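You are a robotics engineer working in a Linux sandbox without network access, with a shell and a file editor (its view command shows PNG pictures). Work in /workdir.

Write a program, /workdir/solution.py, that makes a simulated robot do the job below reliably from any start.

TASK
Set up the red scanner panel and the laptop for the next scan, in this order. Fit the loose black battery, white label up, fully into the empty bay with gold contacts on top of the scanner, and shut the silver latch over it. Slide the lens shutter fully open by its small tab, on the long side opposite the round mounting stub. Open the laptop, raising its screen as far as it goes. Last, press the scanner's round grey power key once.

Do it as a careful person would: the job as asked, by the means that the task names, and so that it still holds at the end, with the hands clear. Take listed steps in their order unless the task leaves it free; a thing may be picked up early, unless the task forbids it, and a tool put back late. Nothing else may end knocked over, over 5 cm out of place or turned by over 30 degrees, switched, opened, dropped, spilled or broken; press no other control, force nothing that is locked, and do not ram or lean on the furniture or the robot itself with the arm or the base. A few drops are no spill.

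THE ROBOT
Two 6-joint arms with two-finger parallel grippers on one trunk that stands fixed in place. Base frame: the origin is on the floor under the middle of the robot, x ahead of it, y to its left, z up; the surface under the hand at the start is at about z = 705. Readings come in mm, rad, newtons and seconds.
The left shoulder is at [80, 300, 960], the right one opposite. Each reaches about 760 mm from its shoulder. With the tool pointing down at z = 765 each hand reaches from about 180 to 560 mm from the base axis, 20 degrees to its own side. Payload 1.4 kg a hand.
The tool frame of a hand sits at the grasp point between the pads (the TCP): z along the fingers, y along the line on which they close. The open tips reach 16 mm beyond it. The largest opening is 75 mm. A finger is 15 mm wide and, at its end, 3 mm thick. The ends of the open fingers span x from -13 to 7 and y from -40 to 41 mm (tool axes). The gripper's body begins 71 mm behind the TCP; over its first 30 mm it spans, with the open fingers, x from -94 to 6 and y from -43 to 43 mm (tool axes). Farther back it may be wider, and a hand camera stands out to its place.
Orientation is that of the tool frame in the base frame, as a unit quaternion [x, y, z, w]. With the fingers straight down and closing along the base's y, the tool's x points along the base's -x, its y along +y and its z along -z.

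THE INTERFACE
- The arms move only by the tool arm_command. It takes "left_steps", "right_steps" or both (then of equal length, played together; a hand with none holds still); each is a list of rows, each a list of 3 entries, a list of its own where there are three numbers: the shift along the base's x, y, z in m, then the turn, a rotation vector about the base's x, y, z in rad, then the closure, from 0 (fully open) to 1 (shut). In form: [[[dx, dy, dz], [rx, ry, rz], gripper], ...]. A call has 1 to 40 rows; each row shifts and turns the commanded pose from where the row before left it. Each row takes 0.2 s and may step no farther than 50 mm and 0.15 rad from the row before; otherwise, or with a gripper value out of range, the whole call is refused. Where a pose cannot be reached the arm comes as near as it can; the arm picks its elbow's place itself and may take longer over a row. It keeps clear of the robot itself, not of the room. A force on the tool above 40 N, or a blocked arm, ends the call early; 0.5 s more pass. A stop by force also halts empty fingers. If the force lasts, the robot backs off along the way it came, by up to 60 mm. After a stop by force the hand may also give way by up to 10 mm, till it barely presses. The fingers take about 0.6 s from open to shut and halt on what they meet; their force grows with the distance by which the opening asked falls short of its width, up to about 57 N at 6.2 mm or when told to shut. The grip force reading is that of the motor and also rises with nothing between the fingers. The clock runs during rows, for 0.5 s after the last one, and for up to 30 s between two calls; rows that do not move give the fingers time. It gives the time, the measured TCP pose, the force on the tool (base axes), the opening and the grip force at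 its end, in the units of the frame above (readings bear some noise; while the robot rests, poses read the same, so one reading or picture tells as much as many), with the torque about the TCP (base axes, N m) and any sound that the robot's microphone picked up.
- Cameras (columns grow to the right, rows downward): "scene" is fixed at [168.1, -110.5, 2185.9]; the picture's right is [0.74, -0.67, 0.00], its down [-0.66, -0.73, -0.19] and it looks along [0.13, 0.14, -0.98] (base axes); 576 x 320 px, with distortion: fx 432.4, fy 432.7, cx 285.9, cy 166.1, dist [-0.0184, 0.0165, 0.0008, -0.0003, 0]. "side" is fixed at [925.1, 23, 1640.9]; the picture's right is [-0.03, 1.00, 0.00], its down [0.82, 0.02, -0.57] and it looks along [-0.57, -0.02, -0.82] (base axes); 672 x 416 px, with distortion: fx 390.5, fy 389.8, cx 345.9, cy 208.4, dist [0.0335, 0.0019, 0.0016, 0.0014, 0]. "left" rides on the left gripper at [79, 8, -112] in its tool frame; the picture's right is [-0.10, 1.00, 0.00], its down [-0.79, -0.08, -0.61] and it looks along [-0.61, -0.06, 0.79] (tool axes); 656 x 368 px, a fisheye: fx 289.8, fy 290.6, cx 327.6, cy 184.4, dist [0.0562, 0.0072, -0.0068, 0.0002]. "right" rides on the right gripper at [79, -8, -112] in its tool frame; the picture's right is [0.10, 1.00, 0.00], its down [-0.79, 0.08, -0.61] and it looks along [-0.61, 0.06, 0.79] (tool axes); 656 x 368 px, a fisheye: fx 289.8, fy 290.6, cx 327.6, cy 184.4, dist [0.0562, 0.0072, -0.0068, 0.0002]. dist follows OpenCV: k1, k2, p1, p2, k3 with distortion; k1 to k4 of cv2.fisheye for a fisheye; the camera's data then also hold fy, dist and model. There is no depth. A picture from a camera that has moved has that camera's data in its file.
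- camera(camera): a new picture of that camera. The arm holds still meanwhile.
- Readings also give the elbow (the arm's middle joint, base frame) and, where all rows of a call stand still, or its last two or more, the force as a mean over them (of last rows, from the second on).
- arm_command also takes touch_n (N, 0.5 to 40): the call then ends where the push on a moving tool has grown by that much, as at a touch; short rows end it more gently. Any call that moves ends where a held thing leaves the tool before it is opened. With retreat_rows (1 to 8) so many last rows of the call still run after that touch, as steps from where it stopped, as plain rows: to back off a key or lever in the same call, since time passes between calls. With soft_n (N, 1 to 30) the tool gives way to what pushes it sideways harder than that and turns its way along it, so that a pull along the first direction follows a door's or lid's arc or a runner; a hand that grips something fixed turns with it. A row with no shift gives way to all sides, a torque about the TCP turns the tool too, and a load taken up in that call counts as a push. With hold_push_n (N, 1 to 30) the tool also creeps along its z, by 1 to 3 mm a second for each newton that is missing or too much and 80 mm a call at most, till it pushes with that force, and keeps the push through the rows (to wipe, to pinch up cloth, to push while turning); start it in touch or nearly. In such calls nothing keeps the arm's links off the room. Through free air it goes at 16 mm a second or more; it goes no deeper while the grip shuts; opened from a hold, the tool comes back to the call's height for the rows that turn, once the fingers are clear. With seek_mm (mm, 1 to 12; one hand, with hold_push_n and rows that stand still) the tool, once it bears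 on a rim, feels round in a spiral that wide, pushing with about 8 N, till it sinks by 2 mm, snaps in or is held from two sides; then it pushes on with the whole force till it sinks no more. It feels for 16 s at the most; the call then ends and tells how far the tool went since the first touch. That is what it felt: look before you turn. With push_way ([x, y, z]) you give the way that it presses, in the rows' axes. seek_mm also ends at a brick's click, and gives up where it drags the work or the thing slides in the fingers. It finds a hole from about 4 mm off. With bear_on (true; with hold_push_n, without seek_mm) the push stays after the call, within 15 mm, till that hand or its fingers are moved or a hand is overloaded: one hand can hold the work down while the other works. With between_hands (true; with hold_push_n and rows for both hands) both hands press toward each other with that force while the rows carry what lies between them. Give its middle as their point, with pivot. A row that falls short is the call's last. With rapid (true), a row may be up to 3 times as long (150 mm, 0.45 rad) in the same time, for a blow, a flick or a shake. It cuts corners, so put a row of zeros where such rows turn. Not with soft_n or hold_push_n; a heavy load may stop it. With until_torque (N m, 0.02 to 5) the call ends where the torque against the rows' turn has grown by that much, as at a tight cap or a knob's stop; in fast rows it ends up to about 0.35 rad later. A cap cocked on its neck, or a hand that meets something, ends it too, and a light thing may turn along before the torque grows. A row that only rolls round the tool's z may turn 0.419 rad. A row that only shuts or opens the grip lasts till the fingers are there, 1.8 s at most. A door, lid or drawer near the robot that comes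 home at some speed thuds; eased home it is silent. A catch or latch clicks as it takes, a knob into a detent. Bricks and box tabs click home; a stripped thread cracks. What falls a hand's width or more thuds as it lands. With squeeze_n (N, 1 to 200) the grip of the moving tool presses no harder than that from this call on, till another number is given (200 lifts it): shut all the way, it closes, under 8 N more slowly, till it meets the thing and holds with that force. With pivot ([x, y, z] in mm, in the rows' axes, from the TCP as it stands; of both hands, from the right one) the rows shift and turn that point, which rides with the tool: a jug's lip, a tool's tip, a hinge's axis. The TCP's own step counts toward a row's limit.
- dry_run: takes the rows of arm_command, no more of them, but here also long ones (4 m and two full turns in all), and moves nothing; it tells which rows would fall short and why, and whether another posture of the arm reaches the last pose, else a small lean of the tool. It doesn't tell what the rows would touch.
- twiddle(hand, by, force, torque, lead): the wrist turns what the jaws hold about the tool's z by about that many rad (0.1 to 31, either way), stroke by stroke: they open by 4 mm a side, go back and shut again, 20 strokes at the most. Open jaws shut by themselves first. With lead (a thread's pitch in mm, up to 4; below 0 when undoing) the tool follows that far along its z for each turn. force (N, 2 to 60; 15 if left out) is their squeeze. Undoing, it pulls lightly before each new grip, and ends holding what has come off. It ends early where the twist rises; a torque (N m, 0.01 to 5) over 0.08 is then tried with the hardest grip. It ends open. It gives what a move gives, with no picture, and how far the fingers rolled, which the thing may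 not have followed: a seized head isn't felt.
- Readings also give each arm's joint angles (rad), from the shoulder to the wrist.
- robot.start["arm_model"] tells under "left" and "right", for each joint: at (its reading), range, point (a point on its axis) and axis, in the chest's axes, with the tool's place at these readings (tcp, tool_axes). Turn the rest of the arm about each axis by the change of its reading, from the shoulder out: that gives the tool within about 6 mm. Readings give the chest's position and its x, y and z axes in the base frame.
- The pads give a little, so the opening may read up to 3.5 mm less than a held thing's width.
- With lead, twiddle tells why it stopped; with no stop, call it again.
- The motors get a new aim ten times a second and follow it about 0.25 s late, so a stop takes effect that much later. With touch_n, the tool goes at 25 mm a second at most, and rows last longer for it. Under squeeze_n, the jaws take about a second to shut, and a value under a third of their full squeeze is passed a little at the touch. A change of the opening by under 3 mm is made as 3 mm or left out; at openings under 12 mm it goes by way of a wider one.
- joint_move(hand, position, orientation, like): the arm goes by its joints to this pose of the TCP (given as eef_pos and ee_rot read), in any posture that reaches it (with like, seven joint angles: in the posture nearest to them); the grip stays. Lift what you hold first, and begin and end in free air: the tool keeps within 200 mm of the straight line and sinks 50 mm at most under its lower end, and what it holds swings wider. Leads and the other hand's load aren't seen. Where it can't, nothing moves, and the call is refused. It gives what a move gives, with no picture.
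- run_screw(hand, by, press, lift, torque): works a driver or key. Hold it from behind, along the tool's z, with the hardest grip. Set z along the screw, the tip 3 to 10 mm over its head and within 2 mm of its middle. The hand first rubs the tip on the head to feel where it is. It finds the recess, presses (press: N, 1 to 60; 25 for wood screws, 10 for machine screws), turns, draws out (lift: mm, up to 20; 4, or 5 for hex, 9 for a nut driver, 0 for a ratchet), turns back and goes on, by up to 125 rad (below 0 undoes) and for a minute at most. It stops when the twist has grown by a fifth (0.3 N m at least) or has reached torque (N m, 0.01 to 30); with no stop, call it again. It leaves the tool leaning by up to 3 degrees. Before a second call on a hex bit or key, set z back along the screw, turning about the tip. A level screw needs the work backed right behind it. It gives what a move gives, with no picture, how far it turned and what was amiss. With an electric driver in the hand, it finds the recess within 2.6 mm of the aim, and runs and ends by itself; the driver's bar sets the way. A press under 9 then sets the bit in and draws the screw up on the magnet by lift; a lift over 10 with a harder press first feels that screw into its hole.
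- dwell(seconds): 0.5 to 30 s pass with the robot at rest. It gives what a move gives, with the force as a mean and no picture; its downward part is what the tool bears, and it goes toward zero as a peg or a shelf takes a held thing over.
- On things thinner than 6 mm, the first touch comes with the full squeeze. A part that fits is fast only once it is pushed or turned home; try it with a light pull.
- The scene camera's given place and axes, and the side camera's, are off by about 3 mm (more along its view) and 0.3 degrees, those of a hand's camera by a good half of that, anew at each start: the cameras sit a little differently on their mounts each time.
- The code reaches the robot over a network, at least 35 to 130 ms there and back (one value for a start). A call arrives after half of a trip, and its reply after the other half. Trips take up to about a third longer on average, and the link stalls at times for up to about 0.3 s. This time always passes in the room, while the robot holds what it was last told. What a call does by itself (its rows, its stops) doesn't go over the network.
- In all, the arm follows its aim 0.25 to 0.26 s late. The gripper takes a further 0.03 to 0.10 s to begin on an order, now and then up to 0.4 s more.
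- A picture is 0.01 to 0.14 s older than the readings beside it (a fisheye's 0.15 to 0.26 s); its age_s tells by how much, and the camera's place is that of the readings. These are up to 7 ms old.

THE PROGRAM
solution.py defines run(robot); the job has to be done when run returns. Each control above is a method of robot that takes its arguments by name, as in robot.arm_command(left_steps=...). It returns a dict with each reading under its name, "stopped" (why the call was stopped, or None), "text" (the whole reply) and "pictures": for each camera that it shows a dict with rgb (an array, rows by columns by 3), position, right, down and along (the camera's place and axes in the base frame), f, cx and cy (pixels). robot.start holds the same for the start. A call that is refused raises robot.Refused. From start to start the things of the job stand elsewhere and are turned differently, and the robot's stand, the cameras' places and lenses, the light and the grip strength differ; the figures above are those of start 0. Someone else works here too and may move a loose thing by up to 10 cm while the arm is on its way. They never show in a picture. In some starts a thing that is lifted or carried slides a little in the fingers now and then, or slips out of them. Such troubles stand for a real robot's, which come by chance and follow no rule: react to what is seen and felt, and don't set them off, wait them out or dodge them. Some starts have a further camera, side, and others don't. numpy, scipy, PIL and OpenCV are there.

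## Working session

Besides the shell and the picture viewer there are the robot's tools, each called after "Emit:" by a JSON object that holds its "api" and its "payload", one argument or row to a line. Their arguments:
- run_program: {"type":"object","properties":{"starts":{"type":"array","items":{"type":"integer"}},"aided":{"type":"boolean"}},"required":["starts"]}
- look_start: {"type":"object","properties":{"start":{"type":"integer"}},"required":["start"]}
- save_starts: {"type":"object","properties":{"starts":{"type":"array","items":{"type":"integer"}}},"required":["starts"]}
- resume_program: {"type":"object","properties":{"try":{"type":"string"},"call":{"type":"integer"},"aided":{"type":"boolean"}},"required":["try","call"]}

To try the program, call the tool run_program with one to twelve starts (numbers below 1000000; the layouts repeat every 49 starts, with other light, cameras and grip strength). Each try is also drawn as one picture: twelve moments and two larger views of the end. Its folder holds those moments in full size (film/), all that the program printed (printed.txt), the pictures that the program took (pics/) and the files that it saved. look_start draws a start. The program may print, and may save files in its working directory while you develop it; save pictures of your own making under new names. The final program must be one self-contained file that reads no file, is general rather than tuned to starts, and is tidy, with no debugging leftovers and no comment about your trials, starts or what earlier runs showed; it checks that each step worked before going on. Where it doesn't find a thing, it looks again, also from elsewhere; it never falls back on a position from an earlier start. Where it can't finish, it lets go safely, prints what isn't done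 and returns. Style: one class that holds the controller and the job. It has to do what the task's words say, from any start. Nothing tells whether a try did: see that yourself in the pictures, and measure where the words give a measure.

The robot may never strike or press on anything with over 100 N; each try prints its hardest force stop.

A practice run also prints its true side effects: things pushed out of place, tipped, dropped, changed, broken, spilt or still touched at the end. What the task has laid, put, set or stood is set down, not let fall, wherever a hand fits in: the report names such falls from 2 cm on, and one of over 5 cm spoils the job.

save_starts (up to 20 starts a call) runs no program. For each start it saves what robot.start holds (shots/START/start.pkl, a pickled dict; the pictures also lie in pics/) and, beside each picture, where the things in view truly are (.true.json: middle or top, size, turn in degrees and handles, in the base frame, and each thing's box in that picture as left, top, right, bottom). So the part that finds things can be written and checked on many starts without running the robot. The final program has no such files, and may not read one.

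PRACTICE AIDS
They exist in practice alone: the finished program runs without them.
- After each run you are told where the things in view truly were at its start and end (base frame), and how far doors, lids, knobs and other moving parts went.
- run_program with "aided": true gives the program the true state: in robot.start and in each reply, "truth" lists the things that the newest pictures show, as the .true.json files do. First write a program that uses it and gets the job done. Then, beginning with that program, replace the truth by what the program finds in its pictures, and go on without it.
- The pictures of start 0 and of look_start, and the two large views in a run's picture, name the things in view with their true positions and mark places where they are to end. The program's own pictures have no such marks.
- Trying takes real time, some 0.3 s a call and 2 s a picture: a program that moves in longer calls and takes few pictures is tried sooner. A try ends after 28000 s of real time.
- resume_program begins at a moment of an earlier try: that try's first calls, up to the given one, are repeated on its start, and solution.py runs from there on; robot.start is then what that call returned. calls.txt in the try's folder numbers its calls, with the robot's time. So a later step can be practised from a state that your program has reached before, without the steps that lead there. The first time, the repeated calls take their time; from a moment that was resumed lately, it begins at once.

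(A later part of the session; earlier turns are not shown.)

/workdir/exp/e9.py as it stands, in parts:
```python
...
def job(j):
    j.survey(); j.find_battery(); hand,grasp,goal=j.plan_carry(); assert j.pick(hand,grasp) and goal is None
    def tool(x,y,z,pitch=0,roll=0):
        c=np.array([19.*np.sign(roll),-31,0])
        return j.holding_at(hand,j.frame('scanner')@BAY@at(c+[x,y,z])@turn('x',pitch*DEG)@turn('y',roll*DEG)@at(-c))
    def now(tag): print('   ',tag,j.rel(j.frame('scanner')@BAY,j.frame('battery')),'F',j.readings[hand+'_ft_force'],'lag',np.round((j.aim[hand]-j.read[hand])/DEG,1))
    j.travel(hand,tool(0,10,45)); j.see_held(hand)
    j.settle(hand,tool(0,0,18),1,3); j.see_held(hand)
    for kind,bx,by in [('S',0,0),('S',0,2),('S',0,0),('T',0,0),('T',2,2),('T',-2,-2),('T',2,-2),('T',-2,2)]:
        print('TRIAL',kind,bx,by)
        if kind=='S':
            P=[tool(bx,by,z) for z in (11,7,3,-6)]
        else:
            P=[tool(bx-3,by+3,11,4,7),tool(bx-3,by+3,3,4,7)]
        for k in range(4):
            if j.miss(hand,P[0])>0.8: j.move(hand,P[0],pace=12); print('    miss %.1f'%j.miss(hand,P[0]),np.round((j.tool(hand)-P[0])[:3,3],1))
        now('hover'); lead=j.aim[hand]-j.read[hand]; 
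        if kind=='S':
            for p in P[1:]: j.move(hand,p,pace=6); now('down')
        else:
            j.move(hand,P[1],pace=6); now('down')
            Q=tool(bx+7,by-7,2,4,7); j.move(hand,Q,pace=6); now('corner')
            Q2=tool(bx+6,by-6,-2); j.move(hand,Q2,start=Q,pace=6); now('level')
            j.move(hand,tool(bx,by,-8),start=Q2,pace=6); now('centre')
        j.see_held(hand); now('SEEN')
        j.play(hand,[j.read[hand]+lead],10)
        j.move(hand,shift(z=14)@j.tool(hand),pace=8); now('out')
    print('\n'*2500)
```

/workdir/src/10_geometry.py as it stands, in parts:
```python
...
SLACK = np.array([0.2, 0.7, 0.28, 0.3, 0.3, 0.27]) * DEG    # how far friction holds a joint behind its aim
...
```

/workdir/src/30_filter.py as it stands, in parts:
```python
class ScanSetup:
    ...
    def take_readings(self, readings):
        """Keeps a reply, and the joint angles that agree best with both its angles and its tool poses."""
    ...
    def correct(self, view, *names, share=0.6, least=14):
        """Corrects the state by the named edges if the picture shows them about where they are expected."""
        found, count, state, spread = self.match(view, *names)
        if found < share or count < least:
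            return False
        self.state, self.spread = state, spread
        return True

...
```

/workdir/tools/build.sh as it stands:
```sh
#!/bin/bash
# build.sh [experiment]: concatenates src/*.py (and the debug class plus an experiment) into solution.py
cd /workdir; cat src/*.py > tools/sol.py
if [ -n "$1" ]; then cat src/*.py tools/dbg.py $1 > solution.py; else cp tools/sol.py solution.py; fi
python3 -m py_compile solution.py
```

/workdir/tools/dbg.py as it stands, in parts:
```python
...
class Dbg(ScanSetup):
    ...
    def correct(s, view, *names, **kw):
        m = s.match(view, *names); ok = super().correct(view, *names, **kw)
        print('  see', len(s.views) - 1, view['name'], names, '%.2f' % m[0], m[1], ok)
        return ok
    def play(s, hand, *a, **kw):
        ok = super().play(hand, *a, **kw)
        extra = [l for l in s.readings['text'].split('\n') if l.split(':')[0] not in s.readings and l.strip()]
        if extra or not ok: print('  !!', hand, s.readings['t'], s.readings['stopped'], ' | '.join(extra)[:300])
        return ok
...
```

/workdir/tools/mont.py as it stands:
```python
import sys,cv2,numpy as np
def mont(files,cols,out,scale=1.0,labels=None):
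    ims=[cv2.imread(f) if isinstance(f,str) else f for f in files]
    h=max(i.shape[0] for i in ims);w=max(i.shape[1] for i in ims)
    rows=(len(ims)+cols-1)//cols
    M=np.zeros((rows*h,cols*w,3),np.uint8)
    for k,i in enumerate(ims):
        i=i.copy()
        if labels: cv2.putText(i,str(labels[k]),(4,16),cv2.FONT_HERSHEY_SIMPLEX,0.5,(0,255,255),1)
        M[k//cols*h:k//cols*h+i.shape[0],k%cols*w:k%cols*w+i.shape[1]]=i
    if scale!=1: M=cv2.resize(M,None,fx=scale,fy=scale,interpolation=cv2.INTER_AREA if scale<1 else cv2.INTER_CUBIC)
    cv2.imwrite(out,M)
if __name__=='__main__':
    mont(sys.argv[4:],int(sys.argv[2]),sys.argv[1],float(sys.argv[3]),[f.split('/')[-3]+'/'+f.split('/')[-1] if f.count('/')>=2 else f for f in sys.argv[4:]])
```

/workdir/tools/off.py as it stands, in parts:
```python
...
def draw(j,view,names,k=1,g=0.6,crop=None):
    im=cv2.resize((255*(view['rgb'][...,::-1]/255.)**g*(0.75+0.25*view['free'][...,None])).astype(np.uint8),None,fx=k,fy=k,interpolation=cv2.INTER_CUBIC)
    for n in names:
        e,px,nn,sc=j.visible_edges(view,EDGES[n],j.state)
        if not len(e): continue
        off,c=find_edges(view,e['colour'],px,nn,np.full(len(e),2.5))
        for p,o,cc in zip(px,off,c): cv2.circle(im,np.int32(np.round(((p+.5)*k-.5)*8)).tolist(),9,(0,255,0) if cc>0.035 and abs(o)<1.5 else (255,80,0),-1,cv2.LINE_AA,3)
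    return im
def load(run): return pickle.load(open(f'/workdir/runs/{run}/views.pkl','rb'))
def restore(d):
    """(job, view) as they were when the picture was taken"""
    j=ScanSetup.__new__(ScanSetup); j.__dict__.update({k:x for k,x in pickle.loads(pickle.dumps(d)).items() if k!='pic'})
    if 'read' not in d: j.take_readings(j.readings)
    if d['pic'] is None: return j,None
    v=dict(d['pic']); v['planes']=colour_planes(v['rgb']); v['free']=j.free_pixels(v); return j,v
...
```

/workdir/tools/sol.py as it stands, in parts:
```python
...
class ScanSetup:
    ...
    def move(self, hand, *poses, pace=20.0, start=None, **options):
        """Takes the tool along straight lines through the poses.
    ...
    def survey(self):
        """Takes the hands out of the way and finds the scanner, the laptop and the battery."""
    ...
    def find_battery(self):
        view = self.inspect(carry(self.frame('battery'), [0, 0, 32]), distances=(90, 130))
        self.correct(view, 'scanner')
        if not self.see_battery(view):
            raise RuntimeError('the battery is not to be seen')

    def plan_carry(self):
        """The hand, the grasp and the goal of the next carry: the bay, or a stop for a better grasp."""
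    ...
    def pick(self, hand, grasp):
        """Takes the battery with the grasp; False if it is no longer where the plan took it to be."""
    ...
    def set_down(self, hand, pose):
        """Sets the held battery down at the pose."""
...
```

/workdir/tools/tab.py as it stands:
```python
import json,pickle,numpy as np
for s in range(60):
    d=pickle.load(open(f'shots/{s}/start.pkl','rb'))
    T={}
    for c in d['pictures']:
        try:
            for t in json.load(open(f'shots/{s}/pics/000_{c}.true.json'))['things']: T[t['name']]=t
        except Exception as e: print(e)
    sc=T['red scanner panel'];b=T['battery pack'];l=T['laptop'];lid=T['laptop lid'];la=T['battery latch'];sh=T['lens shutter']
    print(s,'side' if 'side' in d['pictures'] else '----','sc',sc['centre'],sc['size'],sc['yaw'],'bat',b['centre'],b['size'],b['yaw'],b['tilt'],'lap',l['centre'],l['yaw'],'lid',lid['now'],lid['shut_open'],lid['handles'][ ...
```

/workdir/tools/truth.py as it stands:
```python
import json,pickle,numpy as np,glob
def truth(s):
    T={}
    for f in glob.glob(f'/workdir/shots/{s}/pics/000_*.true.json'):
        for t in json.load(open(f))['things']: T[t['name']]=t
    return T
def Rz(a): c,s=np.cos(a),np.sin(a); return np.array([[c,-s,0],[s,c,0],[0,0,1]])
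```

View /tmp/m.png

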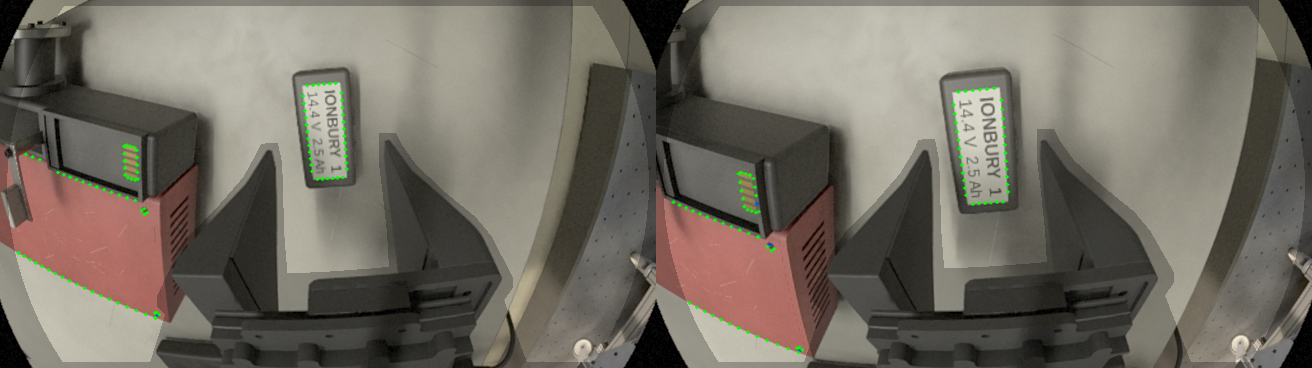

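```bash
cd /workdir; python3 - <<'E'
s=open('exp/e9.py').read()
s=s.replace("j.survey(); j.find_battery(); hand,grasp,goal=j.plan_carry(); assert j.pick(hand,grasp) and goal is None","""j.survey()
    for _ in range(5):
        if not j.battery_known: j.find_battery()
        hand,grasp,goal=j.plan_carry()
        if j.pick(hand,grasp):
            if goal is None: break
            j.set_down(hand,goal)""")
open('exp/e9.py','w').write(s)
E
tools/build.sh exp/e9.py
```

```text
(no output)
```

Emit:
{"api": "run_program", "payload": {
  "starts": [15]
}}

```text
start 15: the program ran to its end; ended at 133 s after 109 calls; force stops 0; side effects: battery is still touched; picture: runs/014_start15/film.png
truly, at the start (base frame, mm): red scanner panel middle [286.0, -70.0, 755.0], turned -21.0 degrees; battery latch middle [294.0, -16.0, 811.0], turned to 90.0 degrees (shut 0.0, open 90.0); lens shutter middle [399.0, -127.0, 742.0], slid to 0.0 (shut 0.0, open 34.0); laptop lid middle [737.0, 140.0, 815.0], turned to 30.0 degrees (shut 0.0, open 110.0); scanner power key middle [206.0, -170.0, 775.0], slid to -0.0 (shut 0.0, open 2.0); battery pack middle [300.0, 200.0, 720.0], turned -90.0 degrees; scanner scan key middle [220.0, -132.0, 775.0], slid to -0.0 (shut 0.0, open 2.0); laptop space key middle [698.0, 196.0, 738.0], slid to -0.0 (shut 0.0, open 2.0); laptop middle [714.0, 168.0, 725.0], turned -87.0 degrees; laptop cord middle [616.0, 431.0, 540.0]
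truly, at the end (base frame, mm): red scanner panel middle [283.0, -70.0, 755.0], turned -20.0 degrees; battery latch middle [290.0, -17.0, 811.0], turned to 90.0 degrees (shut 0.0, open 90.0); lens shutter middle [397.0, -126.0, 742.0], slid to 0.0 (shut 0.0, open 34.0); laptop lid middle [737.0, 140.0, 815.0], turned to 30.0 degrees (shut 0.0, open 110.0); scanner power key middle [205.0, -172.0, 775.0], slid to -0.0 (shut 0.0, open 2.0); battery pack middle [277.0, 43.0, 789.0], turned -21.0 degrees; scanner scan key middle [218.0, -134.0, 775.0], slid to -0.0 (shut 0.0, open 2.0)
truly, parts that move: battery latch turns from 0 (shut) to 90 (open) degrees: 90 at the start, 90 to 90 on the way, 90 at the end; lens shutter slides from 0 (shut) to 34 (open) mm: 0 at the start, 0 to 0 on the way, 0 at the end; laptop lid turns from 0 (shut) to 110 (open) degrees: 30 at the start, 30 to 30 on the way, 30 at the end; scanner power key slides from 0 (shut) to 2 (open) mm: -0 at the start, -0 to -0 on the way, -0 at the end; scanner scan key slides from 0 (shut) to 2 (open) mm: -0 at the start, -0 to -0 on the way, -0 at the end; laptop space key slides from 0 (shut) to 2 (open) mm: -0 at the start, -0 to -0 on the way, -0 at the end; laptop enter key slides from 0 (shut) to 2 (open) mm: -0 at the start, -0 to -0 on the way, -0 at the end
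```

```bash
cd /workdir; tools/pr | grep -v ' see .*True'
```

```text
/workdir/runs/014_start15
  see 2 left ('scanner',) 0.00 0 False
carry ('left', array([ -0. ,   0. , -28.6,   7.9,   7.9, -89.8]), None) 0.0s
carry ('left', array([ -0. ,   0. , -28.7,  15.7,  15.7, -89. ]), None) 0.0s
TRIAL S 0 0
    miss 2.1 [-0.4  1.6 -1.3]
    miss 0.9 [-0.4 -0.6  0.6]
    miss 0.9 [ 0.8 -0.2  0.2]
    miss 0.9 [-0.7  0.3 -0.6]
    hover [-0.7  0.  10.4 -0.1  0.   0. ] F [2.2, -1.7, -2.3] lag [-0.1 -0.9  0.  -0.5 -1.6 -0.4]
    down [-0.9 -0.6  7.2 -0.1 -0.2 -0.2] F [-0.4, 1.1, 0.2] lag [-0.   0.2 -0.3 -0.3 -1.1 -0.3]
    down [-0.2  0.8  3.3  0.1  0.2  0.1] F [-1.9, 0.8, -0.6] lag [-0.2  0.2 -0.6 -0.7 -1.1 -0.1]
    down [-1.3 -0.7 -0.1  0.   0.2 -0. ] F [-2.7, 3.2, 7.0] lag [-0.   1.3  0.2 -2.2 -1.1 -0.2]
    SEEN [-0.4 -0.3  0.4  0.3  0.  -0. ] F [-2.7, 3.2, 7.0] lag [-0.   1.3  0.2 -2.2 -1.1 -0.2]
    out [-0.   0.8 11.7  0.6 -0.3  0.1] F [0.2, -0.7, -5.1] lag [-0.1 -1.  -0.9  0.5 -2.  -0.5]
TRIAL S 0 2
    miss 2.1 [-1.6  1.   0.6]
    miss 1.6 [ 0.9 -0.6 -1.2]
    miss 1.5 [-1.  -0.6  0.9]
    miss 2.2 [1.8 0.  1.2]
    hover [ 1.9  2.6 12.2 -0.1 -0.4  0.1] F [1.4, -1.1, -3.4] lag [-0.2 -1.1  0.1 -0.8 -0.9 -0. ]
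    down [ 0.8  1.4  8.6  0.1 -0.6  0.1] F [-1.0, 1.2, 2.7] lag [-0.   0.8 -0.3 -0.3 -1.1 -0.2]
    down [ 1.7  1.   8.3 -0.6  0.  -0. ] F [-4.3, 2.4, 5.3] lag [-0.2  1.3 -0.1 -1.5 -1.1 -0.5]
    down [ 1.3 -0.7  6.9 -1.3  0.   0.1] F [-2.1, 4.0, 14.7] lag [ 0.4  3.1  1.1 -3.8  0.7  0. ]
    SEEN [ 2.3 -0.2  7.3 -0.9 -0.1  0.2] F [-2.1, 4.0, 14.7] lag [ 0.4  3.1  1.1 -3.8  0.7  0. ]
    out [ 0.2  1.1 18.6 -1.  -0.3  0.4] F [0.6, 1.0, -3.9] lag [-0.  -1.  -1.   0.5 -0.9 -0. ]
TRIAL S 0 0
    miss 2.0 [ 1.1 -0.6 -1.5]
    miss 2.5 [ 2.  -0.   1.4]
    miss 2.8 [-2.5  0.2 -1.2]
    miss 2.2 [-1.1  1.5 -0.7]
    hover [-2.1  1.1 10.3  0.1  1.1  0.3] F [-2.0, 0.9, -2.0] lag [-0.3 -0.1 -0.4 -0.5 -1.7  0.2]
    down [ 1.3 -0.9  6.9 -0.2 -0.5 -0.2] F [-1.0, 0.1, -0.4] lag [ 0.1 -0.1 -0.  -0.4 -1.  -0.2]
    down [ 1.6  0.4  5.9 -0.2 -0.3  0.3] F [-0.4, -0.2, 1.6] lag [-0.1  0.4 -0.1 -0.5 -0.9  0.2]
    down [ 0.7 -5.7  3.8 -1.9 -0.3 -0.2] F [-1.7, 3.0, 7.5] lag [ 0.2  1.7  0.  -1.2  0.9 -0.3]
    SEEN [-0.2 -5.6  3.6 -1.6 -0.2 -0.3] F [-1.7, 3.0, 7.5] lag [ 0.2  1.7  0.  -1.2  0.9 -0.3]
    out [-1.6 -4.2 12.2 -1.6  0.4 -0. ] F [-0.4, 0.5, -5.1] lag [-0.  -1.1 -0.7  0.1 -1.6  0.2]
TRIAL T 0 0
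    miss 1.9 [-0.4 -1.6 -0.7]
    miss 3.4 [ 1.9 -1.3  2.4]
    miss 3.1 [-0.4  1.4 -2.7]
    miss 1.7 [-0.3 -1.   1.3]
    hover [-2.8  1.7 16.8  4.1  7.   0. ] F [1.6, 0.4, -4.6] lag [ 0.  -0.9 -0.4  0.3 -1.7 -0.4]
    down [-2.2  2.6  7.2  3.8  7.2  0.3] F [-0.5, -0.8, 0.8] lag [-0.3  0.1  0.4 -0.5 -1.5 -0.3]
    corner [-0.5 -1.4  5.7  4.7  8.3  0.4] F [-1.8, 4.4, 0.8] lag [ 0.6  0.6 -1.  -1.  -1.3  0.5]
    level [ 0.6 -1.2  1.7  0.5  1.1  0.2] F [-0.3, 1.9, 1.9] lag [ 0.2 -0.2  0.3 -2.8 -1.8 -0. ]
    centre [-0.4  0.3  0.6 -0.5  0.4  0.4] F [1.0, -0.9, 5.1] lag [ 0.   0.4  0.8 -2.5 -0.9 -0.5]
    SEEN [-1.2 -0.   0.4 -0.3  0.5  0.3] F [1.0, -0.9, 5.1] lag [ 0.   0.4  0.8 -2.5 -0.9 -0.5]
    out [-4.6 -0.  12.9 -0.1  1.3  0.2] F [0.9, -0.1, -6.0] lag [-0.1 -1.  -0.5 -0.3 -1.7 -0.4]
TRIAL T 2 2
    miss 2.2 [-0.6 -1.8 -1. ]
    miss 2.3 [ 1.9 -0.5  1.1]
    miss 1.6 [-1.4 -0.6  0.1]
    miss 1.4 [-0.   1.4 -0.4]
    hover [-1.5  6.  15.1  4.1  7.2  0.4] F [-3.3, 0.6, -1.8] lag [-0.3 -0.  -0.6  0.2 -1.   0.1]
    down [-1.1  4.2  7.2  4.   7.   0.3] F [0.2, 0.1, -1.0] lag [-0.   0.2 -0.1 -0.2 -1.3 -0.1]
    corner [-1.1 -1.6  6.   4.3  9.   0. ] F [-3.2, 4.1, -0.6] lag [ 0.3  0.3 -1.2 -1.4 -1.4  0.4]
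    level [ 0.3 -1.   1.7  0.2  1.5  0.1] F [-0.7, 1.3, -0.1] lag [-0.1 -0.2 -0.4 -2.6 -1.4 -0.4]
    centre [ 0.   0.7  0.4 -0.7  0.9  0.3] F [-1.0, -1.2, 3.9] lag [-0.3  0.3  0.4 -2.6 -0.7 -0.9]
    SEEN [-0.8  0.   0.4 -0.5  1.   0.1] F [-1.0, -1.2, 3.9] lag [-0.3  0.3  0.4 -2.6 -0.7 -0.9]
    out [-1.7  1.   2.4 -0.   1.5  0. ] F [-1.2, -0.8, -12.3] lag [-0.3 -2.3 -0.8  2.  -1.3  0.2]
TRIAL T -2 -2
    miss 6.7 [ 5.2 -2.2 -2.6]
    miss 6.1 [ 4.6 -3.3  0.3]
    miss 6.0 [ 5.2 -2.1  0.8]
    miss 4.7 [ 1.9 -3.8  1.6]
    hover [-1.5 -2.3 17.   3.8  6.4  0.7] F [-1.1, -1.0, -10.4] lag [-0.2 -2.1 -0.1  7.4 -1.7  0.8]
    down [-1.3 -1.2 15.5  3.8  6.3  0.7] F [-1.7, -3.8, -2.6] lag [-0.8  0.3  0.3  6.1 -1.4 -0.4]
    corner [-1.9 -3.6 15.3  4.1  8.   0.2] F [-7.4, 6.6, 4.0] lag [ 0.4  2.1 -0.6  3.3 -1.2  1. ]
    level [-7.9 -2.5  0.8  1.1  3.3  0.9] F [-0.8, -4.7, -0.5] lag [-0.5 -0.2  0.5  1.8 -2.1 -1.1]
    centre [-8.1 -3.3  0.3 -1.1  2.9  1.6] F [1.4, -3.4, 2.1] lag [-0.5  0.3  1.   2.4 -0.2 -2. ]
    SEEN [-5.  -3.5  1.6 -0.9  2.2  1.4] F [1.4, -3.4, 2.1] lag [-0.5  0.3  1.   2.4 -0.2 -2. ]
    out [-32.5  -1.2  20.7  -0.7   8.6   2.1] F [1.8, -0.9, -4.3] lag [-0.2 -0.9 -0.6  0.6 -0.6  0.2]
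TRIAL T 2 -2
    miss 6.0 [-2.2  3.6 -3.7]
    miss 2.4 [ 2.1  1.  -0.1]
    miss 0.8 [ 0.  -0.5  0.6]
    hover [-0.7  0.3 16.1  3.9  7.   0.3] F [-0.9, 0.7, -4.6] lag [ 0.1 -1.  -0.8  0.4 -1.4 -0.2]
    down [ 3.3 -0.6 11.9  3.4  6.1  0.1] F [-1.4, 0.1, 1.9] lag [-0.   0.7  0.2 -0.2 -0.6 -0.2]
    corner [ 6.  -8.  11.   3.2  8.   0.4] F [-3.1, 7.2, 4.2] lag [ 0.9  1.2 -0.3 -1.2  0.3  0.7]
    level [ 8.7 -9.6  7.9 -1.   0.4  0.4] F [1.0, 1.8, 5.4] lag [ 0.2  0.6  0.8 -2.2 -0.1 -0.5]
    centre [ 8.3 -9.5  7.4 -2.9 -0.6  0.5] F [2.7, 0.0, 6.7] lag [ 0.2  1.2  1.  -1.2  1.5 -0.7]
    SEEN [ 9.1 -8.5  7.4 -2.3 -0.8  0.4] F [2.7, 0.0, 6.7] lag [ 0.2  1.2  1.  -1.2  1.5 -0.7]
    out [ 7.4 -8.3 20.9 -2.2 -0.2  0.3] F [1.4, 0.2, -4.4] lag [ 0.1 -1.1 -0.6 -0.3 -1.3 -0.1]
TRIAL T -2 2
    miss 2.3 [-0.5 -1.7 -1.5]
    miss 0.7 [ 0.6  0.1 -0.2]
    hover [-4.3  5.3 15.3  4.3  7.   0.2] F [-0.9, 0.3, -4.8] lag [-0.3 -1.  -0.4  0.1 -1.9  0. ]
    down [-3.6  4.6  7.   3.9  6.7  0.5] F [1.7, -0.5, 0.3] lag [-0.3  0.2 -0.1  0.1 -1.9 -0.2]
    corner [-3.5 -4.9  7.3  3.8  8.6  0.1] F [-3.3, 2.9, 0.7] lag [ 0.1  0.5 -1.2 -0.7 -1.3 -0.1]
    level [-2.6 -4.5  3.1 -0.7  1.4  0.1] F [2.3, -1.3, -0.4] lag [-0.2 -0.2 -0.3 -1.9 -0.9 -0.8]
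    centre [-2.4 -3.1  0.8 -2.   0.1  0.1] F [-5.3, 0.2, 4.6] lag [-0.2  0.5 -0.1 -0.6  0.2 -0.9]
  see 18 left ('scanner',) 0.54 26 False
    SEEN [-2.6 -3.1  0.9 -1.8  0.2  0. ] F [-5.3, 0.2, 4.6] lag [-0.2  0.5 -0.1 -0.6  0.2 -0.9]
    out [-3.  -2.9  3.6 -1.5  0.3 -0. ] F [3.1, -2.4, -13.7] lag [-0.4 -3.  -1.2  2.4 -2.1  0. ]
```

```bash
cd /workdir; tools/py <<'E'
from off import *
V=load('014_start15')
K=set()
for d in V: K|=set(d['readings'])
print(K)
print(V[-1]['readings']['text'])
ims=[]
for i in range(len(V)-7,len(V)-1):
    j,v=restore(V[i]); j.correct(v,'battery'); j.correct(v,'scanner'); ims.append(draw(j,v,['scanner','battery']))
mont(ims,3,'/tmp/m.png')
E
cat runs/014_start15/calls.txt | awk '{print $4,$5,$6,$7}' | sort | uniq -c
```

```text
{'text', 'left_ee_rot', 'right_joint angles', 'right_ee_rot', "left joints allow a turn about the tool's z of", 'right_ft_force', 'right_elbow', 'stopped', 'left_elbow', 'left_eef_pos', 'left_ft_torque', 'right_ft_torque', 'right_eef_pos', 'chest axes', 'left_joint angles', 'heard', 'left_finger_force', 'right_width', 't', 'right_finger_force', 'left_width', "right joints allow a turn about the tool's z of", 'chest position', 'left_ft_force'}
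t: 133.1
left_eef_pos: [274.1, 34.3, 813.1]
left_ee_rot: [-0.554, 0.797, -0.155, -0.185]
left_ft_force: [3.1, -2.4, -13.7]
left_ft_torque: [-0.82, -0.06, -0.11]
left_width: 37.8
left_finger_force: 59.9
left_joint angles: [0.555, 0.382, 0.0, 2.297, 0.314, 1.105, 1.806]
left_elbow: [160.9, 238.1, 1204.9]
right_eef_pos: [245.8, -471.8, 1070.3]
right_ee_rot: [0.339, 0.863, -0.137, 0.348]
right_ft_force: [0.8, -0.2, 0.9]
right_ft_torque: [0.03, 0.03, 0.0]
right_width: 75.1
right_finger_force: 0.1
right_joint angles: [-0.745, -0.55, 0.0, 2.0, 0.925, 1.573, 0.0]
right_elbow: [-26.9, -220.0, 1185.0]
left joints allow a turn about the tool's z of: [4.014, -0.175]
chest position: [0.3, -0.1, 960.1]
chest axes: [[1.0, 0.0, -0.0001], [0.0, 1.0, 0.0], [0.0001, 0.0, 1.0]]
     90 arm_command   
     19 camera   
```

View /tmp/m.png

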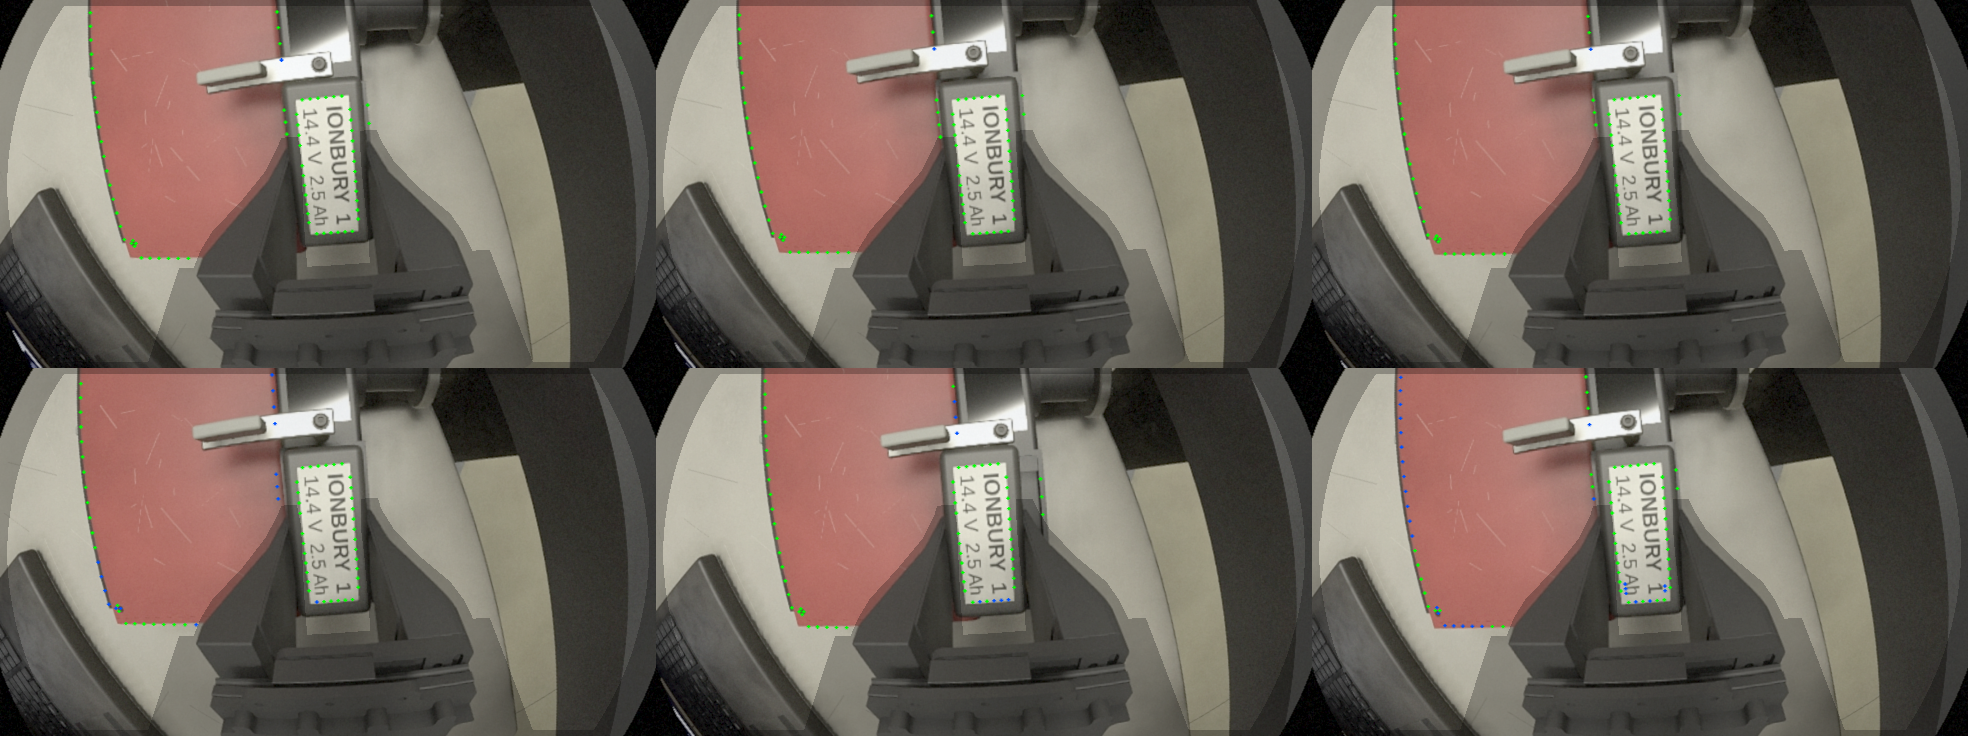

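```bash
cd /workdir; tools/py <<'E'
from off import *
for run in ('014_start15','011_start15','010_start0'):
  V=load(run)
  for i,d in enumerate(V):
    if 'heard' in d['readings']: print(run,i,d['readings']['t'],d['readings']['heard'])
E
python3 - <<'E'
s=open('/workdir/tools/dbg.py').read()
s=s.replace("        return ok\n    def show","        return ok\n    def take_readings(s, r):\n        if r.get('heard'): print('  HEARD', r['t'], r['heard'])\n        super().take_readings(r)\n    def show")
open('/workdir/tools/dbg.py','w').write(s)
E
grep -l -i "heard" runs/*/printed.txt
```

```text
014_start15 11 44.0 snap
014_start15 18 130.2 snap
```

```bash
cd /workdir
cat tools/feas.py; tools/py < tools/tab.py
```

```text
import sys,time; sys.path.insert(0,'/workdir/tools')
exec(open('/workdir/src/10_geometry.py').read())
from truth import truth
def world(s):
    T=truth(s); P=lambda t:shift(*t['centre'][:2],TABLE)@turn('z',t['yaw']*DEG)
    F=dict(room=np.eye(4),scanner=P(T['red scanner panel']),battery=P(T['battery pack']),laptop=P(T['laptop'])@shift(30.3,137.65))
    F['latch']=F['scanner']@LATCH_PIVOT; F['shutter']=F['scanner']; F['lid']=F['laptop']@HINGE@turn('x',-30*DEG); return F
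def clearance(F,hand,q,width,touch=()):
    fr=arm_frames(hand,q); fb=finger_balls(width)+[0,0,0,1]; B=np.vstack([fb,HAND_BALLS+[0,0,0,6]]); C=carry(fr[-1],B[:,:3]); L=link_balls(fr)
    gap=np.full(q.shape[:-1],99.); nf=len(fb)
    for part,fn,lo,hi in PARTS:
        if fn not in F: continue
        iv=inverse(F[fn]); k=nf if part in touch else 0
        for c,r in ((C[...,k:,:],B[k:,3]),(L[...,2:,:3],L[...,2:,3]+6)):
            p=carry(iv,c); gap=np.minimum(gap,(norm(np.maximum(np.maximum(lo-p,p-hi),0))-r).min(-1))
    gap=np.minimum(gap,(norm(C[...,-1:,:]-L[...,:8,:3])-L[...,:8,3]-22).min(-1))
    return gap
def rate(F,hand,poses,width,touch=(),need=0.06):
    q=backward(hand,poses); room=np.minimum(q-LOWER,UPPER-q); room[...,2]=np.minimum(room[...,2],q[...,2]-ELBOW_BEND-0.12); room=room.min((-1,-2))
    ok=room>need; gap=np.full(len(poses),-99.); gap[ok]=clearance(F,hand,q[ok],width,touch).min(-1); return ok&(gap>0),room,gap
flip,pitch,along=grid([-1,1],np.arange(-40,61,10),[-20,-10,0,10,20]); p=pitch*DEG
G=shift(0,along,10+16*np.cos(p)+np.where(p>0,6.5,-5)*np.sin(p))@turn('z',flip*np.pi/2)@turn('y',-p)@DOWN
def grasps(F,hand,B,w):
    P=np.stack([shift(z=dz)@B@G for dz in (0,45)],1); F=dict(F); F['battery']=B
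    return rate(F,hand,P,w,('battery',))[0]
O,lean=leaning([0,15,30,45,60])
def poke(F,hand,tips,touch):
    P=at(tips)[None]@O[:,None]@inverse(TIP); ok=rate(F,hand,P,0,touch)[0]; return ok
def best(ok,v): return '%3d'%np.abs(v[ok]).min() if ok.any() else '  -'
if __name__=='__main__':
  for s in range(49):
    F=world(s); S=F['scanner']; o='%2d'%s
    pk={h:grasps(F,h,F['battery'],56) for h in SIDE}; pl={h:grasps(F,h,S@BAY,46) for h in SIDE}
    o+=' pick'+''.join(best(pk[h],pitch) for h in SIDE)+' place'+''.join(best(pl[h],pitch) for h in SIDE)+' both'+''.join(best(pk[h]&pl[h],pitch) for h in SIDE)
    F['battery']=S@BAY
    a=np.array([-10,20,50,80])*DEG; tips=carry(S@LATCH_PIVOT,np.c_[42*np.cos(a),42*np.sin(a),0*a+106.5])
    o+=' latch'+''.join(best(poke(F,h,tips,('bar','fin')),lean/DEG) for h in SIDE)
    F['latch']=F['latch']@turn('z',np.pi/2)
    o+=' tab'+''.join(best(poke(F,h,carry(S,[[134,-12,80],[134,-12,36],[134,40,36]]),('tab',)),lean/DEG) for h in SIDE)
    o+=' key'+''.join(best(poke(F,h,carry(S,POWER_KEY+[[0,0,8],[0,0,40]]),()),lean/DEG) for h in SIDE)
    print(o,flush=True)Traceback (most recent call last):
  File "<stdin>", line 3, in <module>
FileNotFoundError: [Errno 2] No such file or directory: 'shots/0/start.pkl'
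```

```bash
cd /workdir; python3 tools/tab.py > /tmp/tab.txt; python3 tools/feas.py > /tmp/feas.txt; paste /tmp/tab.txt /dev/null | head -52 | cut -c1-150; cat /tmp/feas.txt
```

```text
0 side sc [337.0, -48.0, 755.0] [241.0, 320.0, 100.0] -78.0 bat [300.0, 200.0, 720.0] [38.0, 84.0, 30.0] -90.0 0 lap [714.0, 168.0, 725.0] -87.0 lid 3
1 side sc [310.0, -102.0, 755.0] [241.0, 320.0, 100.0] 108.0 bat [300.0, 200.0, 720.0] [38.0, 84.0, 30.0] -90.0 0 lap [714.0, 168.0, 725.0] -87.0 lid 
2 side sc [351.0, -140.0, 755.0] [241.0, 320.0, 100.0] 96.0 bat [300.0, 250.0, 720.0] [38.0, 84.0, 30.0] -90.0 0 lap [714.0, 218.0, 725.0] -87.0 lid 3
3 side sc [323.0, -22.0, 755.0] [241.0, 320.0, 100.0] 147.0 bat [495.0, 141.0, 720.0] [38.0, 84.0, 30.0] -135.0 0 lap [765.0, -173.0, 725.0] -132.0 li
4 side sc [346.0, -79.0, 755.0] [241.0, 320.0, 100.0] -169.0 bat [250.0, 250.0, 720.0] [38.0, 84.0, 30.0] -90.0 0 lap [664.0, 218.0, 725.0] -87.0 lid 
5 side sc [298.0, -113.0, 755.0] [241.0, 320.0, 100.0] 1.0 bat [250.0, 200.0, 720.0] [38.0, 84.0, 30.0] -90.0 0 lap [664.0, 168.0, 725.0] -87.0 lid 30
6 side sc [336.0, -163.0, 755.0] [241.0, 320.0, 100.0] 25.0 bat [300.0, 150.0, 720.0] [38.0, 84.0, 30.0] -90.0 0 lap [714.0, 118.0, 725.0] -87.0 lid 3
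7 side sc [321.0, -169.0, 755.0] [241.0, 320.0, 100.0] -9.0 bat [250.0, 200.0, 720.0] [38.0, 84.0, 30.0] -90.0 0 lap [664.0, 168.0, 725.0] -87.0 lid 3
8 side sc [630.0, -183.0, 755.0] [241.0, 320.0, 100.0] 77.0 bat [350.0, -150.0, 720.0] [38.0, 84.0, 30.0] 0.0 0 lap [382.0, 264.0, 725.0] 3.0 lid 30.0
9 side sc [360.0, -159.0, 755.0] [241.0, 320.0, 100.0] 179.0 bat [300.0, 200.0, 720.0] [38.0, 84.0, 30.0] -90.0 0 lap [714.0, 168.0, 725.0] -87.0 lid 
10 side sc [375.0, 6.0, 755.0] [241.0, 320.0, 100.0] 0.0 bat [300.0, 200.0, 720.0] [38.0, 84.0, 30.0] -90.0 0 lap [714.0, 168.0, 725.0] -87.0 lid 30.0
11 side sc [299.0, -149.0, 755.0] [241.0, 320.0, 100.0] -26.0 bat [250.0, 150.0, 720.0] [38.0, 84.0, 30.0] -90.0 0 lap [664.0, 118.0, 725.0] -87.0 lid
12 side sc [322.0, -55.0, 755.0] [241.0, 320.0, 100.0] 28.0 bat [300.0, 250.0, 720.0] [38.0, 84.0, 30.0] -90.0 0 lap [714.0, 218.0, 725.0] -87.0 lid 3
13 side sc [345.0, -104.0, 755.0] [241.0, 320.0, 100.0] 118.0 bat [300.0, 200.0, 720.0] [38.0, 84.0, 30.0] -90.0 0 lap [714.0, 168.0, 725.0] -87.0 lid
14 side sc [427.0, 122.0, 755.0] [241.0, 320.0, 100.0] -136.0 bat [212.0, 283.0, 720.0] [38.0, 84.0, 30.0] -45.0 0 lap [527.0, 553.0, 725.0] -42.0 lid
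15 side sc [286.0, -70.0, 755.0] [241.0, 320.0, 100.0] -21.0 bat [300.0, 200.0, 720.0] [38.0, 84.0, 30.0] -90.0 0 lap [714.0, 168.0, 725.0] -87.0 lid 
16 side sc [355.0, -22.0, 755.0] [241.0, 320.0, 100.0] 110.0 bat [300.0, 200.0, 720.0] [38.0, 84.0, 30.0] -90.0 0 lap [714.0, 168.0, 725.0] -87.0 lid 
17 side sc [613.0, -125.0, 755.0] [241.0, 320.0, 100.0] 178.0 bat [350.0, -150.0, 720.0] [38.0, 84.0, 30.0] 0.0 0 lap [382.0, 264.0, 725.0] 3.0 lid 30
18 side sc [711.0, -145.0, 755.0] [241.0, 320.0, 100.0] -162.0 bat [450.0, -150.0, 720.0] [38.0, 84.0, 30.0] 0.0 0 lap [482.0, 264.0, 725.0] 3.0 lid 3
19 side sc [404.0, 114.0, 755.0] [241.0, 320.0, 100.0] 91.0 bat [212.0, 283.0, 720.0] [38.0, 84.0, 30.0] -45.0 0 lap [527.0, 553.0, 725.0] -42.0 lid 3
20 side sc [371.0, -200.0, 755.0] [241.0, 320.0, 100.0] 157.0 bat [300.0, 200.0, 720.0] [38.0, 84.0, 30.0] -90.0 0 lap [714.0, 168.0, 725.0] -87.0 lid
21 side sc [348.0, -18.0, 755.0] [241.0, 320.0, 100.0] 90.0 bat [300.0, 200.0, 720.0] [38.0, 84.0, 30.0] -90.0 0 lap [714.0, 168.0, 725.0] -87.0 lid 3
22 side sc [299.0, -51.0, 755.0] [241.0, 320.0, 100.0] -22.0 bat [300.0, 300.0, 720.0] [38.0, 84.0, 30.0] -90.0 0 lap [714.0, 268.0, 725.0] -87.0 lid 
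23 side sc [328.0, -100.0, 755.0] [241.0, 320.0, 100.0] -34.0 bat [300.0, 200.0, 720.0] [38.0, 84.0, 30.0] -90.0 0 lap [714.0, 168.0, 725.0] -87.0 lid
24 side sc [481.0, 19.0, 755.0] [241.0, 320.0, 100.0] 121.0 bat [212.0, 283.0, 720.0] [38.0, 84.0, 30.0] -45.0 0 lap [527.0, 553.0, 725.0] -42.0 lid 3
25 side sc [349.0, -71.0, 755.0] [241.0, 320.0, 100.0] 91.0 bat [300.0, 200.0, 720.0] [38.0, 84.0, 30.0] -90.0 0 lap [714.0, 168.0, 725.0] -87.0 lid 3
26 side sc [341.0, -87.0, 755.0] [241.0, 320.0, 100.0] -140.0 bat [300.0, 200.0, 720.0] [38.0, 84.0, 30.0] -90.0 0 lap [714.0, 168.0, 725.0] -87.0 lid
27 side sc [668.0, -145.0, 755.0] [241.0, 320.0, 100.0] 12.0 bat [450.0, -150.0, 720.0] [38.0, 84.0, 30.0] 0.0 0 lap [482.0, 264.0, 725.0] 3.0 lid 30.
28 side sc [312.0, -233.0, 755.0] [241.0, 320.0, 100.0] -5.0 bat [300.0, 150.0, 720.0] [38.0, 84.0, 30.0] -90.0 0 lap [714.0, 118.0, 725.0] -87.0 lid 
29 side sc [701.0, -149.0, 755.0] [241.0, 320.0, 100.0] 164.0 bat [450.0, -150.0, 720.0] [38.0, 84.0, 30.0] 0.0 0 lap [482.0, 264.0, 725.0] 3.0 lid 30
30 side sc [399.0, 76.0, 755.0] [241.0, 320.0, 100.0] -111.0 bat [212.0, 283.0, 720.0] [38.0, 84.0, 30.0] -45.0 0 lap [527.0, 553.0, 725.0] -42.0 lid 
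31 side sc [339.0, -122.0, 755.0] [241.0, 320.0, 100.0] -163.0 bat [300.0, 200.0, 720.0] [38.0, 84.0, 30.0] -90.0 0 lap [714.0, 168.0, 725.0] -87.0 li
32 side sc [436.0, 154.0, 755.0] [241.0, 320.0, 100.0] -150.0 bat [212.0, 354.0, 720.0] [38.0, 84.0, 30.0] -45.0 0 lap [527.0, 624.0, 725.0] -42.0 lid
33 side sc [438.0, 97.0, 755.0] [241.0, 320.0, 100.0] 97.0 bat [212.0, 283.0, 720.0] [38.0, 84.0, 30.0] -45.0 0 lap [527.0, 553.0, 725.0] -42.0 lid 30
34 side sc [608.0, -133.0, 755.0] [241.0, 320.0, 100.0] -135.0 bat [350.0, -150.0, 720.0] [38.0, 84.0, 30.0] 0.0 0 lap [382.0, 264.0, 725.0] 3.0 lid 3
35 side sc [301.0, -31.0, 755.0] [241.0, 320.0, 100.0] -15.0 bat [300.0, 200.0, 720.0] [38.0, 84.0, 30.0] -90.0 0 lap [714.0, 168.0, 725.0] -87.0 lid 
36 side sc [603.0, -156.0, 755.0] [241.0, 320.0, 100.0] 162.0 bat [350.0, -150.0, 720.0] [38.0, 84.0, 30.0] 0.0 0 lap [382.0, 264.0, 725.0] 3.0 lid 30
37 side sc [351.0, -87.0, 755.0] [241.0, 320.0, 100.0] 147.0 bat [300.0, 250.0, 720.0] [38.0, 84.0, 30.0] -90.0 0 lap [714.0, 218.0, 725.0] -87.0 lid 
38 side sc [373.0, -55.0, 755.0] [241.0, 320.0, 100.0] -12.0 bat [300.0, 200.0, 720.0] [38.0, 84.0, 30.0] -90.0 0 lap [714.0, 168.0, 725.0] -87.0 lid 
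39 side sc [462.0, 59.0, 755.0] [241.0, 320.0, 100.0] 103.0 bat [212.0, 283.0, 720.0] [38.0, 84.0, 30.0] -45.0 0 lap [527.0, 553.0, 725.0] -42.0 lid 3
40 side sc [364.0, -96.0, 755.0] [241.0, 320.0, 100.0] 29.0 bat [300.0, 200.0, 720.0] [38.0, 84.0, 30.0] -90.0 0 lap [714.0, 168.0, 725.0] -87.0 lid 3
41 side sc [308.0, -55.0, 755.0] [241.0, 320.0, 100.0] -4.0 bat [250.0, 200.0, 720.0] [38.0, 84.0, 30.0] -90.0 0 lap [664.0, 168.0, 725.0] -87.0 lid 3
42 side sc [304.0, -135.0, 755.0] [241.0, 320.0, 100.0] -5.0 bat [300.0, 150.0, 720.0] [38.0, 84.0, 30.0] -90.0 0 lap [714.0, 118.0, 725.0] -87.0 lid 
43 side sc [293.0, -74.0, 755.0] [241.0, 320.0, 100.0] -24.0 bat [250.0, 200.0, 720.0] [38.0, 84.0, 30.0] -90.0 0 lap [664.0, 168.0, 725.0] -87.0 lid 
44 side sc [325.0, -85.0, 755.0] [241.0, 320.0, 100.0] -24.0 bat [300.0, 150.0, 720.0] [38.0, 84.0, 30.0] -90.0 0 lap [714.0, 118.0, 725.0] -87.0 lid 
45 side sc [330.0, -34.0, 755.0] [241.0, 320.0, 100.0] -78.0 bat [300.0, 300.0, 720.0] [38.0, 84.0, 30.0] -90.0 0 lap [714.0, 268.0, 725.0] -87.0 lid 
46 side sc [355.0, -90.0, 755.0] [241.0, 320.0, 100.0] -172.0 bat [300.0, 200.0, 720.0] [38.0, 84.0, 30.0] -90.0 0 lap [714.0, 168.0, 725.0] -87.0 lid
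47 side sc [727.0, -144.0, 755.0] [241.0, 320.0, 100.0] -179.0 bat [450.0, -150.0, 720.0] [38.0, 84.0, 30.0] 0.0 0 lap [482.0, 264.0, 725.0] 3.0 lid 3
48 side sc [311.0, -105.0, 755.0] [241.0, 320.0, 100.0] -98.0 bat [300.0, 200.0, 720.0] [38.0, 84.0, 30.0] -90.0 0 lap [714.0, 168.0, 725.0] -87.0 lid
49 side sc [337.0, -48.0, 755.0] [241.0, 320.0, 100.0] -78.0 bat [300.0, 200.0, 720.0] [38.0, 84.0, 30.0] -90.0 0 lap [714.0, 168.0, 725.0] -87.0 lid 
50 side sc [310.0, -102.0, 755.0] [241.0, 320.0, 100.0] 108.0 bat [300.0, 200.0, 720.0] [38.0, 84.0, 30.0] -90.0 0 lap [714.0, 168.0, 725.0] -87.0 lid
51 side sc [351.0, -140.0, 755.0] [241.0, 320.0, 100.0] 96.0 bat [300.0, 250.0, 720.0] [38.0, 84.0, 30.0] -90.0 0 lap [714.0, 218.0, 725.0] -87.0 lid 
 0 pick  0  0 place  0  0 both  0  - latch  0  0 tab  -  0 key  0  0
 1 pick  0  0 place  0  0 both  - 10 latch  0  0 tab  0  0 key 14  0
 2 pick  0  - place  -  0 both  -  - latch  0  0 tab  0  0 key 29  0
 3 pick  0  - place  0  0 both  0  - latch  0  0 tab  -  - key  0  0
 4 pick 10  - place 30  0 both  -  - latch 14  0 tab  0  - key  0  0
 5 pick 10  0 place  0  0 both  -  - latch  0  0 tab 14  0 key 14  0
 6 pick  0  0 place  0  0 both  -  0 latch  0  0 tab 14  0 key 29  0
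 7 pick 10  0 place  0  0 both  -  - latch  0  0 tab  -  0 key 29  0
 8 pick 10  0 place 60  0 both  -  0 latch 45 14 tab 45  - key  - 45
 9 pick  0  0 place 50  0 both  - 10 latch 29  0 tab 14  0 key  0  0
10 pick  -  0 place  0  0 both  -  - latch  0  0 tab 14 14 key  0  0
11 pick 10  0 place  0  0 both 10  - latch  0  0 tab  -  0 key 14  0
12 pick  0  - place  0 10 both  -  - latch  0  0 tab  0  0 key 14  0
13 pick  0  0 place  -  0 both  - 10 latch  0  0 tab  0  0 key 14  0
14 pick 20  - place 10  - both  -  - latch  0 14 tab  0  0 key  0 29
15 pick  0  0 place  0  0 both  0  - latch  0  0 tab 14  0 key  0  0
16 pick  0  0 place  0  0 both  0 10 latch  0  0 tab  0  0 key  0  0
17 pick 10  0 place  -  - both  -  - latch  - 14 tab 29  0 key 29 29
18 pick 30  0 place  -  - both  -  - latch  - 45 tab 59  0 key 45 45
19 pick 20  - place  0  0 both  -  - latch  0  0 tab  0  - key  0 14
20 pick  0  0 place  -  0 both  - 10 latch 45  0 tab 29  0 key 14  0
21 pick  0  0 place  0  0 both  0 10 latch  0  0 tab  0  0 key 14  0
22 pick  0  - place  0  0 both  0  - latch  0  0 tab 14  0 key  0  0
23 pick  0  0 place  0  0 both  0  - latch  0  0 tab  -  0 key  0  0
24 pick 20  - place  0  0 both 20  - latch  0  0 tab  0 14 key 14 29
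25 pick  0  0 place  0  0 both  0 10 latch  0  0 tab  0  0 key 14  0
26 pick  0  0 place 30  0 both  - 10 latch 14  0 tab  -  0 key  0  0
27 pick 30  0 place 50  - both 50  - latch 45 29 tab  -  - key  - 14
28 pick  0  0 place  0  0 both  -  0 latch 14  0 tab  -  0 key 45  0
29 pick 30  0 place  -  - both  -  - latch  - 29 tab 45 14 key  - 59
30 pick 20  - place 10 50 both  -  - latch  0 14 tab  0  0 key  0  0
31 pick  0  0 place 40  0 both  - 10 latch 14  0 tab  - 14 key  0  0
32 pick 20  - place 10  - both  -  - latch  0 14 tab  0  0 key  0 45
33 pick 20  - place  0  0 both 30  - latch  0  0 tab  0  - key 14 29
34 pick 10  0 place  -  - both  -  - latch  - 29 tab 59  0 key 14 14
35 pick  0  0 place  0  0 both  0  - latch  0  0 tab  0  0 key  0  0
36 pick 10  0 place  - 20 both  - 20 latch  - 14 tab 14  0 key 45 29
37 pick  0  - place 40  0 both  -  - latch 14  0 tab 29  0 key  0  0
38 pick  0  0 place  0  0 both  0  - latch  0  0 tab  -  0 key  0  0
39 pick 20  - place  0  0 both 20  - latch  0  0 tab  0 59 key 14 29
40 pick  0  0 place  0  0 both  - 10 latch  0  0 tab 14  0 key 29  0
41 pick 10  0 place  0  0 both 40  - latch  0  0 tab  0  0 key  0  0
42 pick  0  0 place  0  0 both  -  0 latch  0  0 tab 29  0 key 14  0
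43 pick 10  0 place  0  0 both 10  - latch  0  0 tab  -  0 key  0  0
44 pick  0  0 place  0  0 both  0  0 latch  0  0 tab  -  0 key  0  0
45 pick  0  - place  0  0 both  0  - latch  0  0 tab  -  0 key  0  0
46 pick  0  0 place 30  0 both  - 10 latch 14  0 tab  0 29 key  0  0
47 pick 30  0 place  -  - both  -  - latch  - 45 tab 59 14 key  - 59
48 pick  0  0 place 10  0 both 20  - latch  0  0 tab  -  0 key  0  0
```

```bash
cd /workdir; tools/py <<'E'
from off import *
V=load('011_start15')
ims=[];L=[]
for i in (16,18,19,21,22,23,24,25,26):
    j,v=restore(V[i]); j.correct(v,'scanner'); ims.append(draw(j,v,['scanner','latch','shutter'])); L.append(i)
mont(ims,3,'/tmp/m.png',1,L)
E
```

```text
(no output)
```

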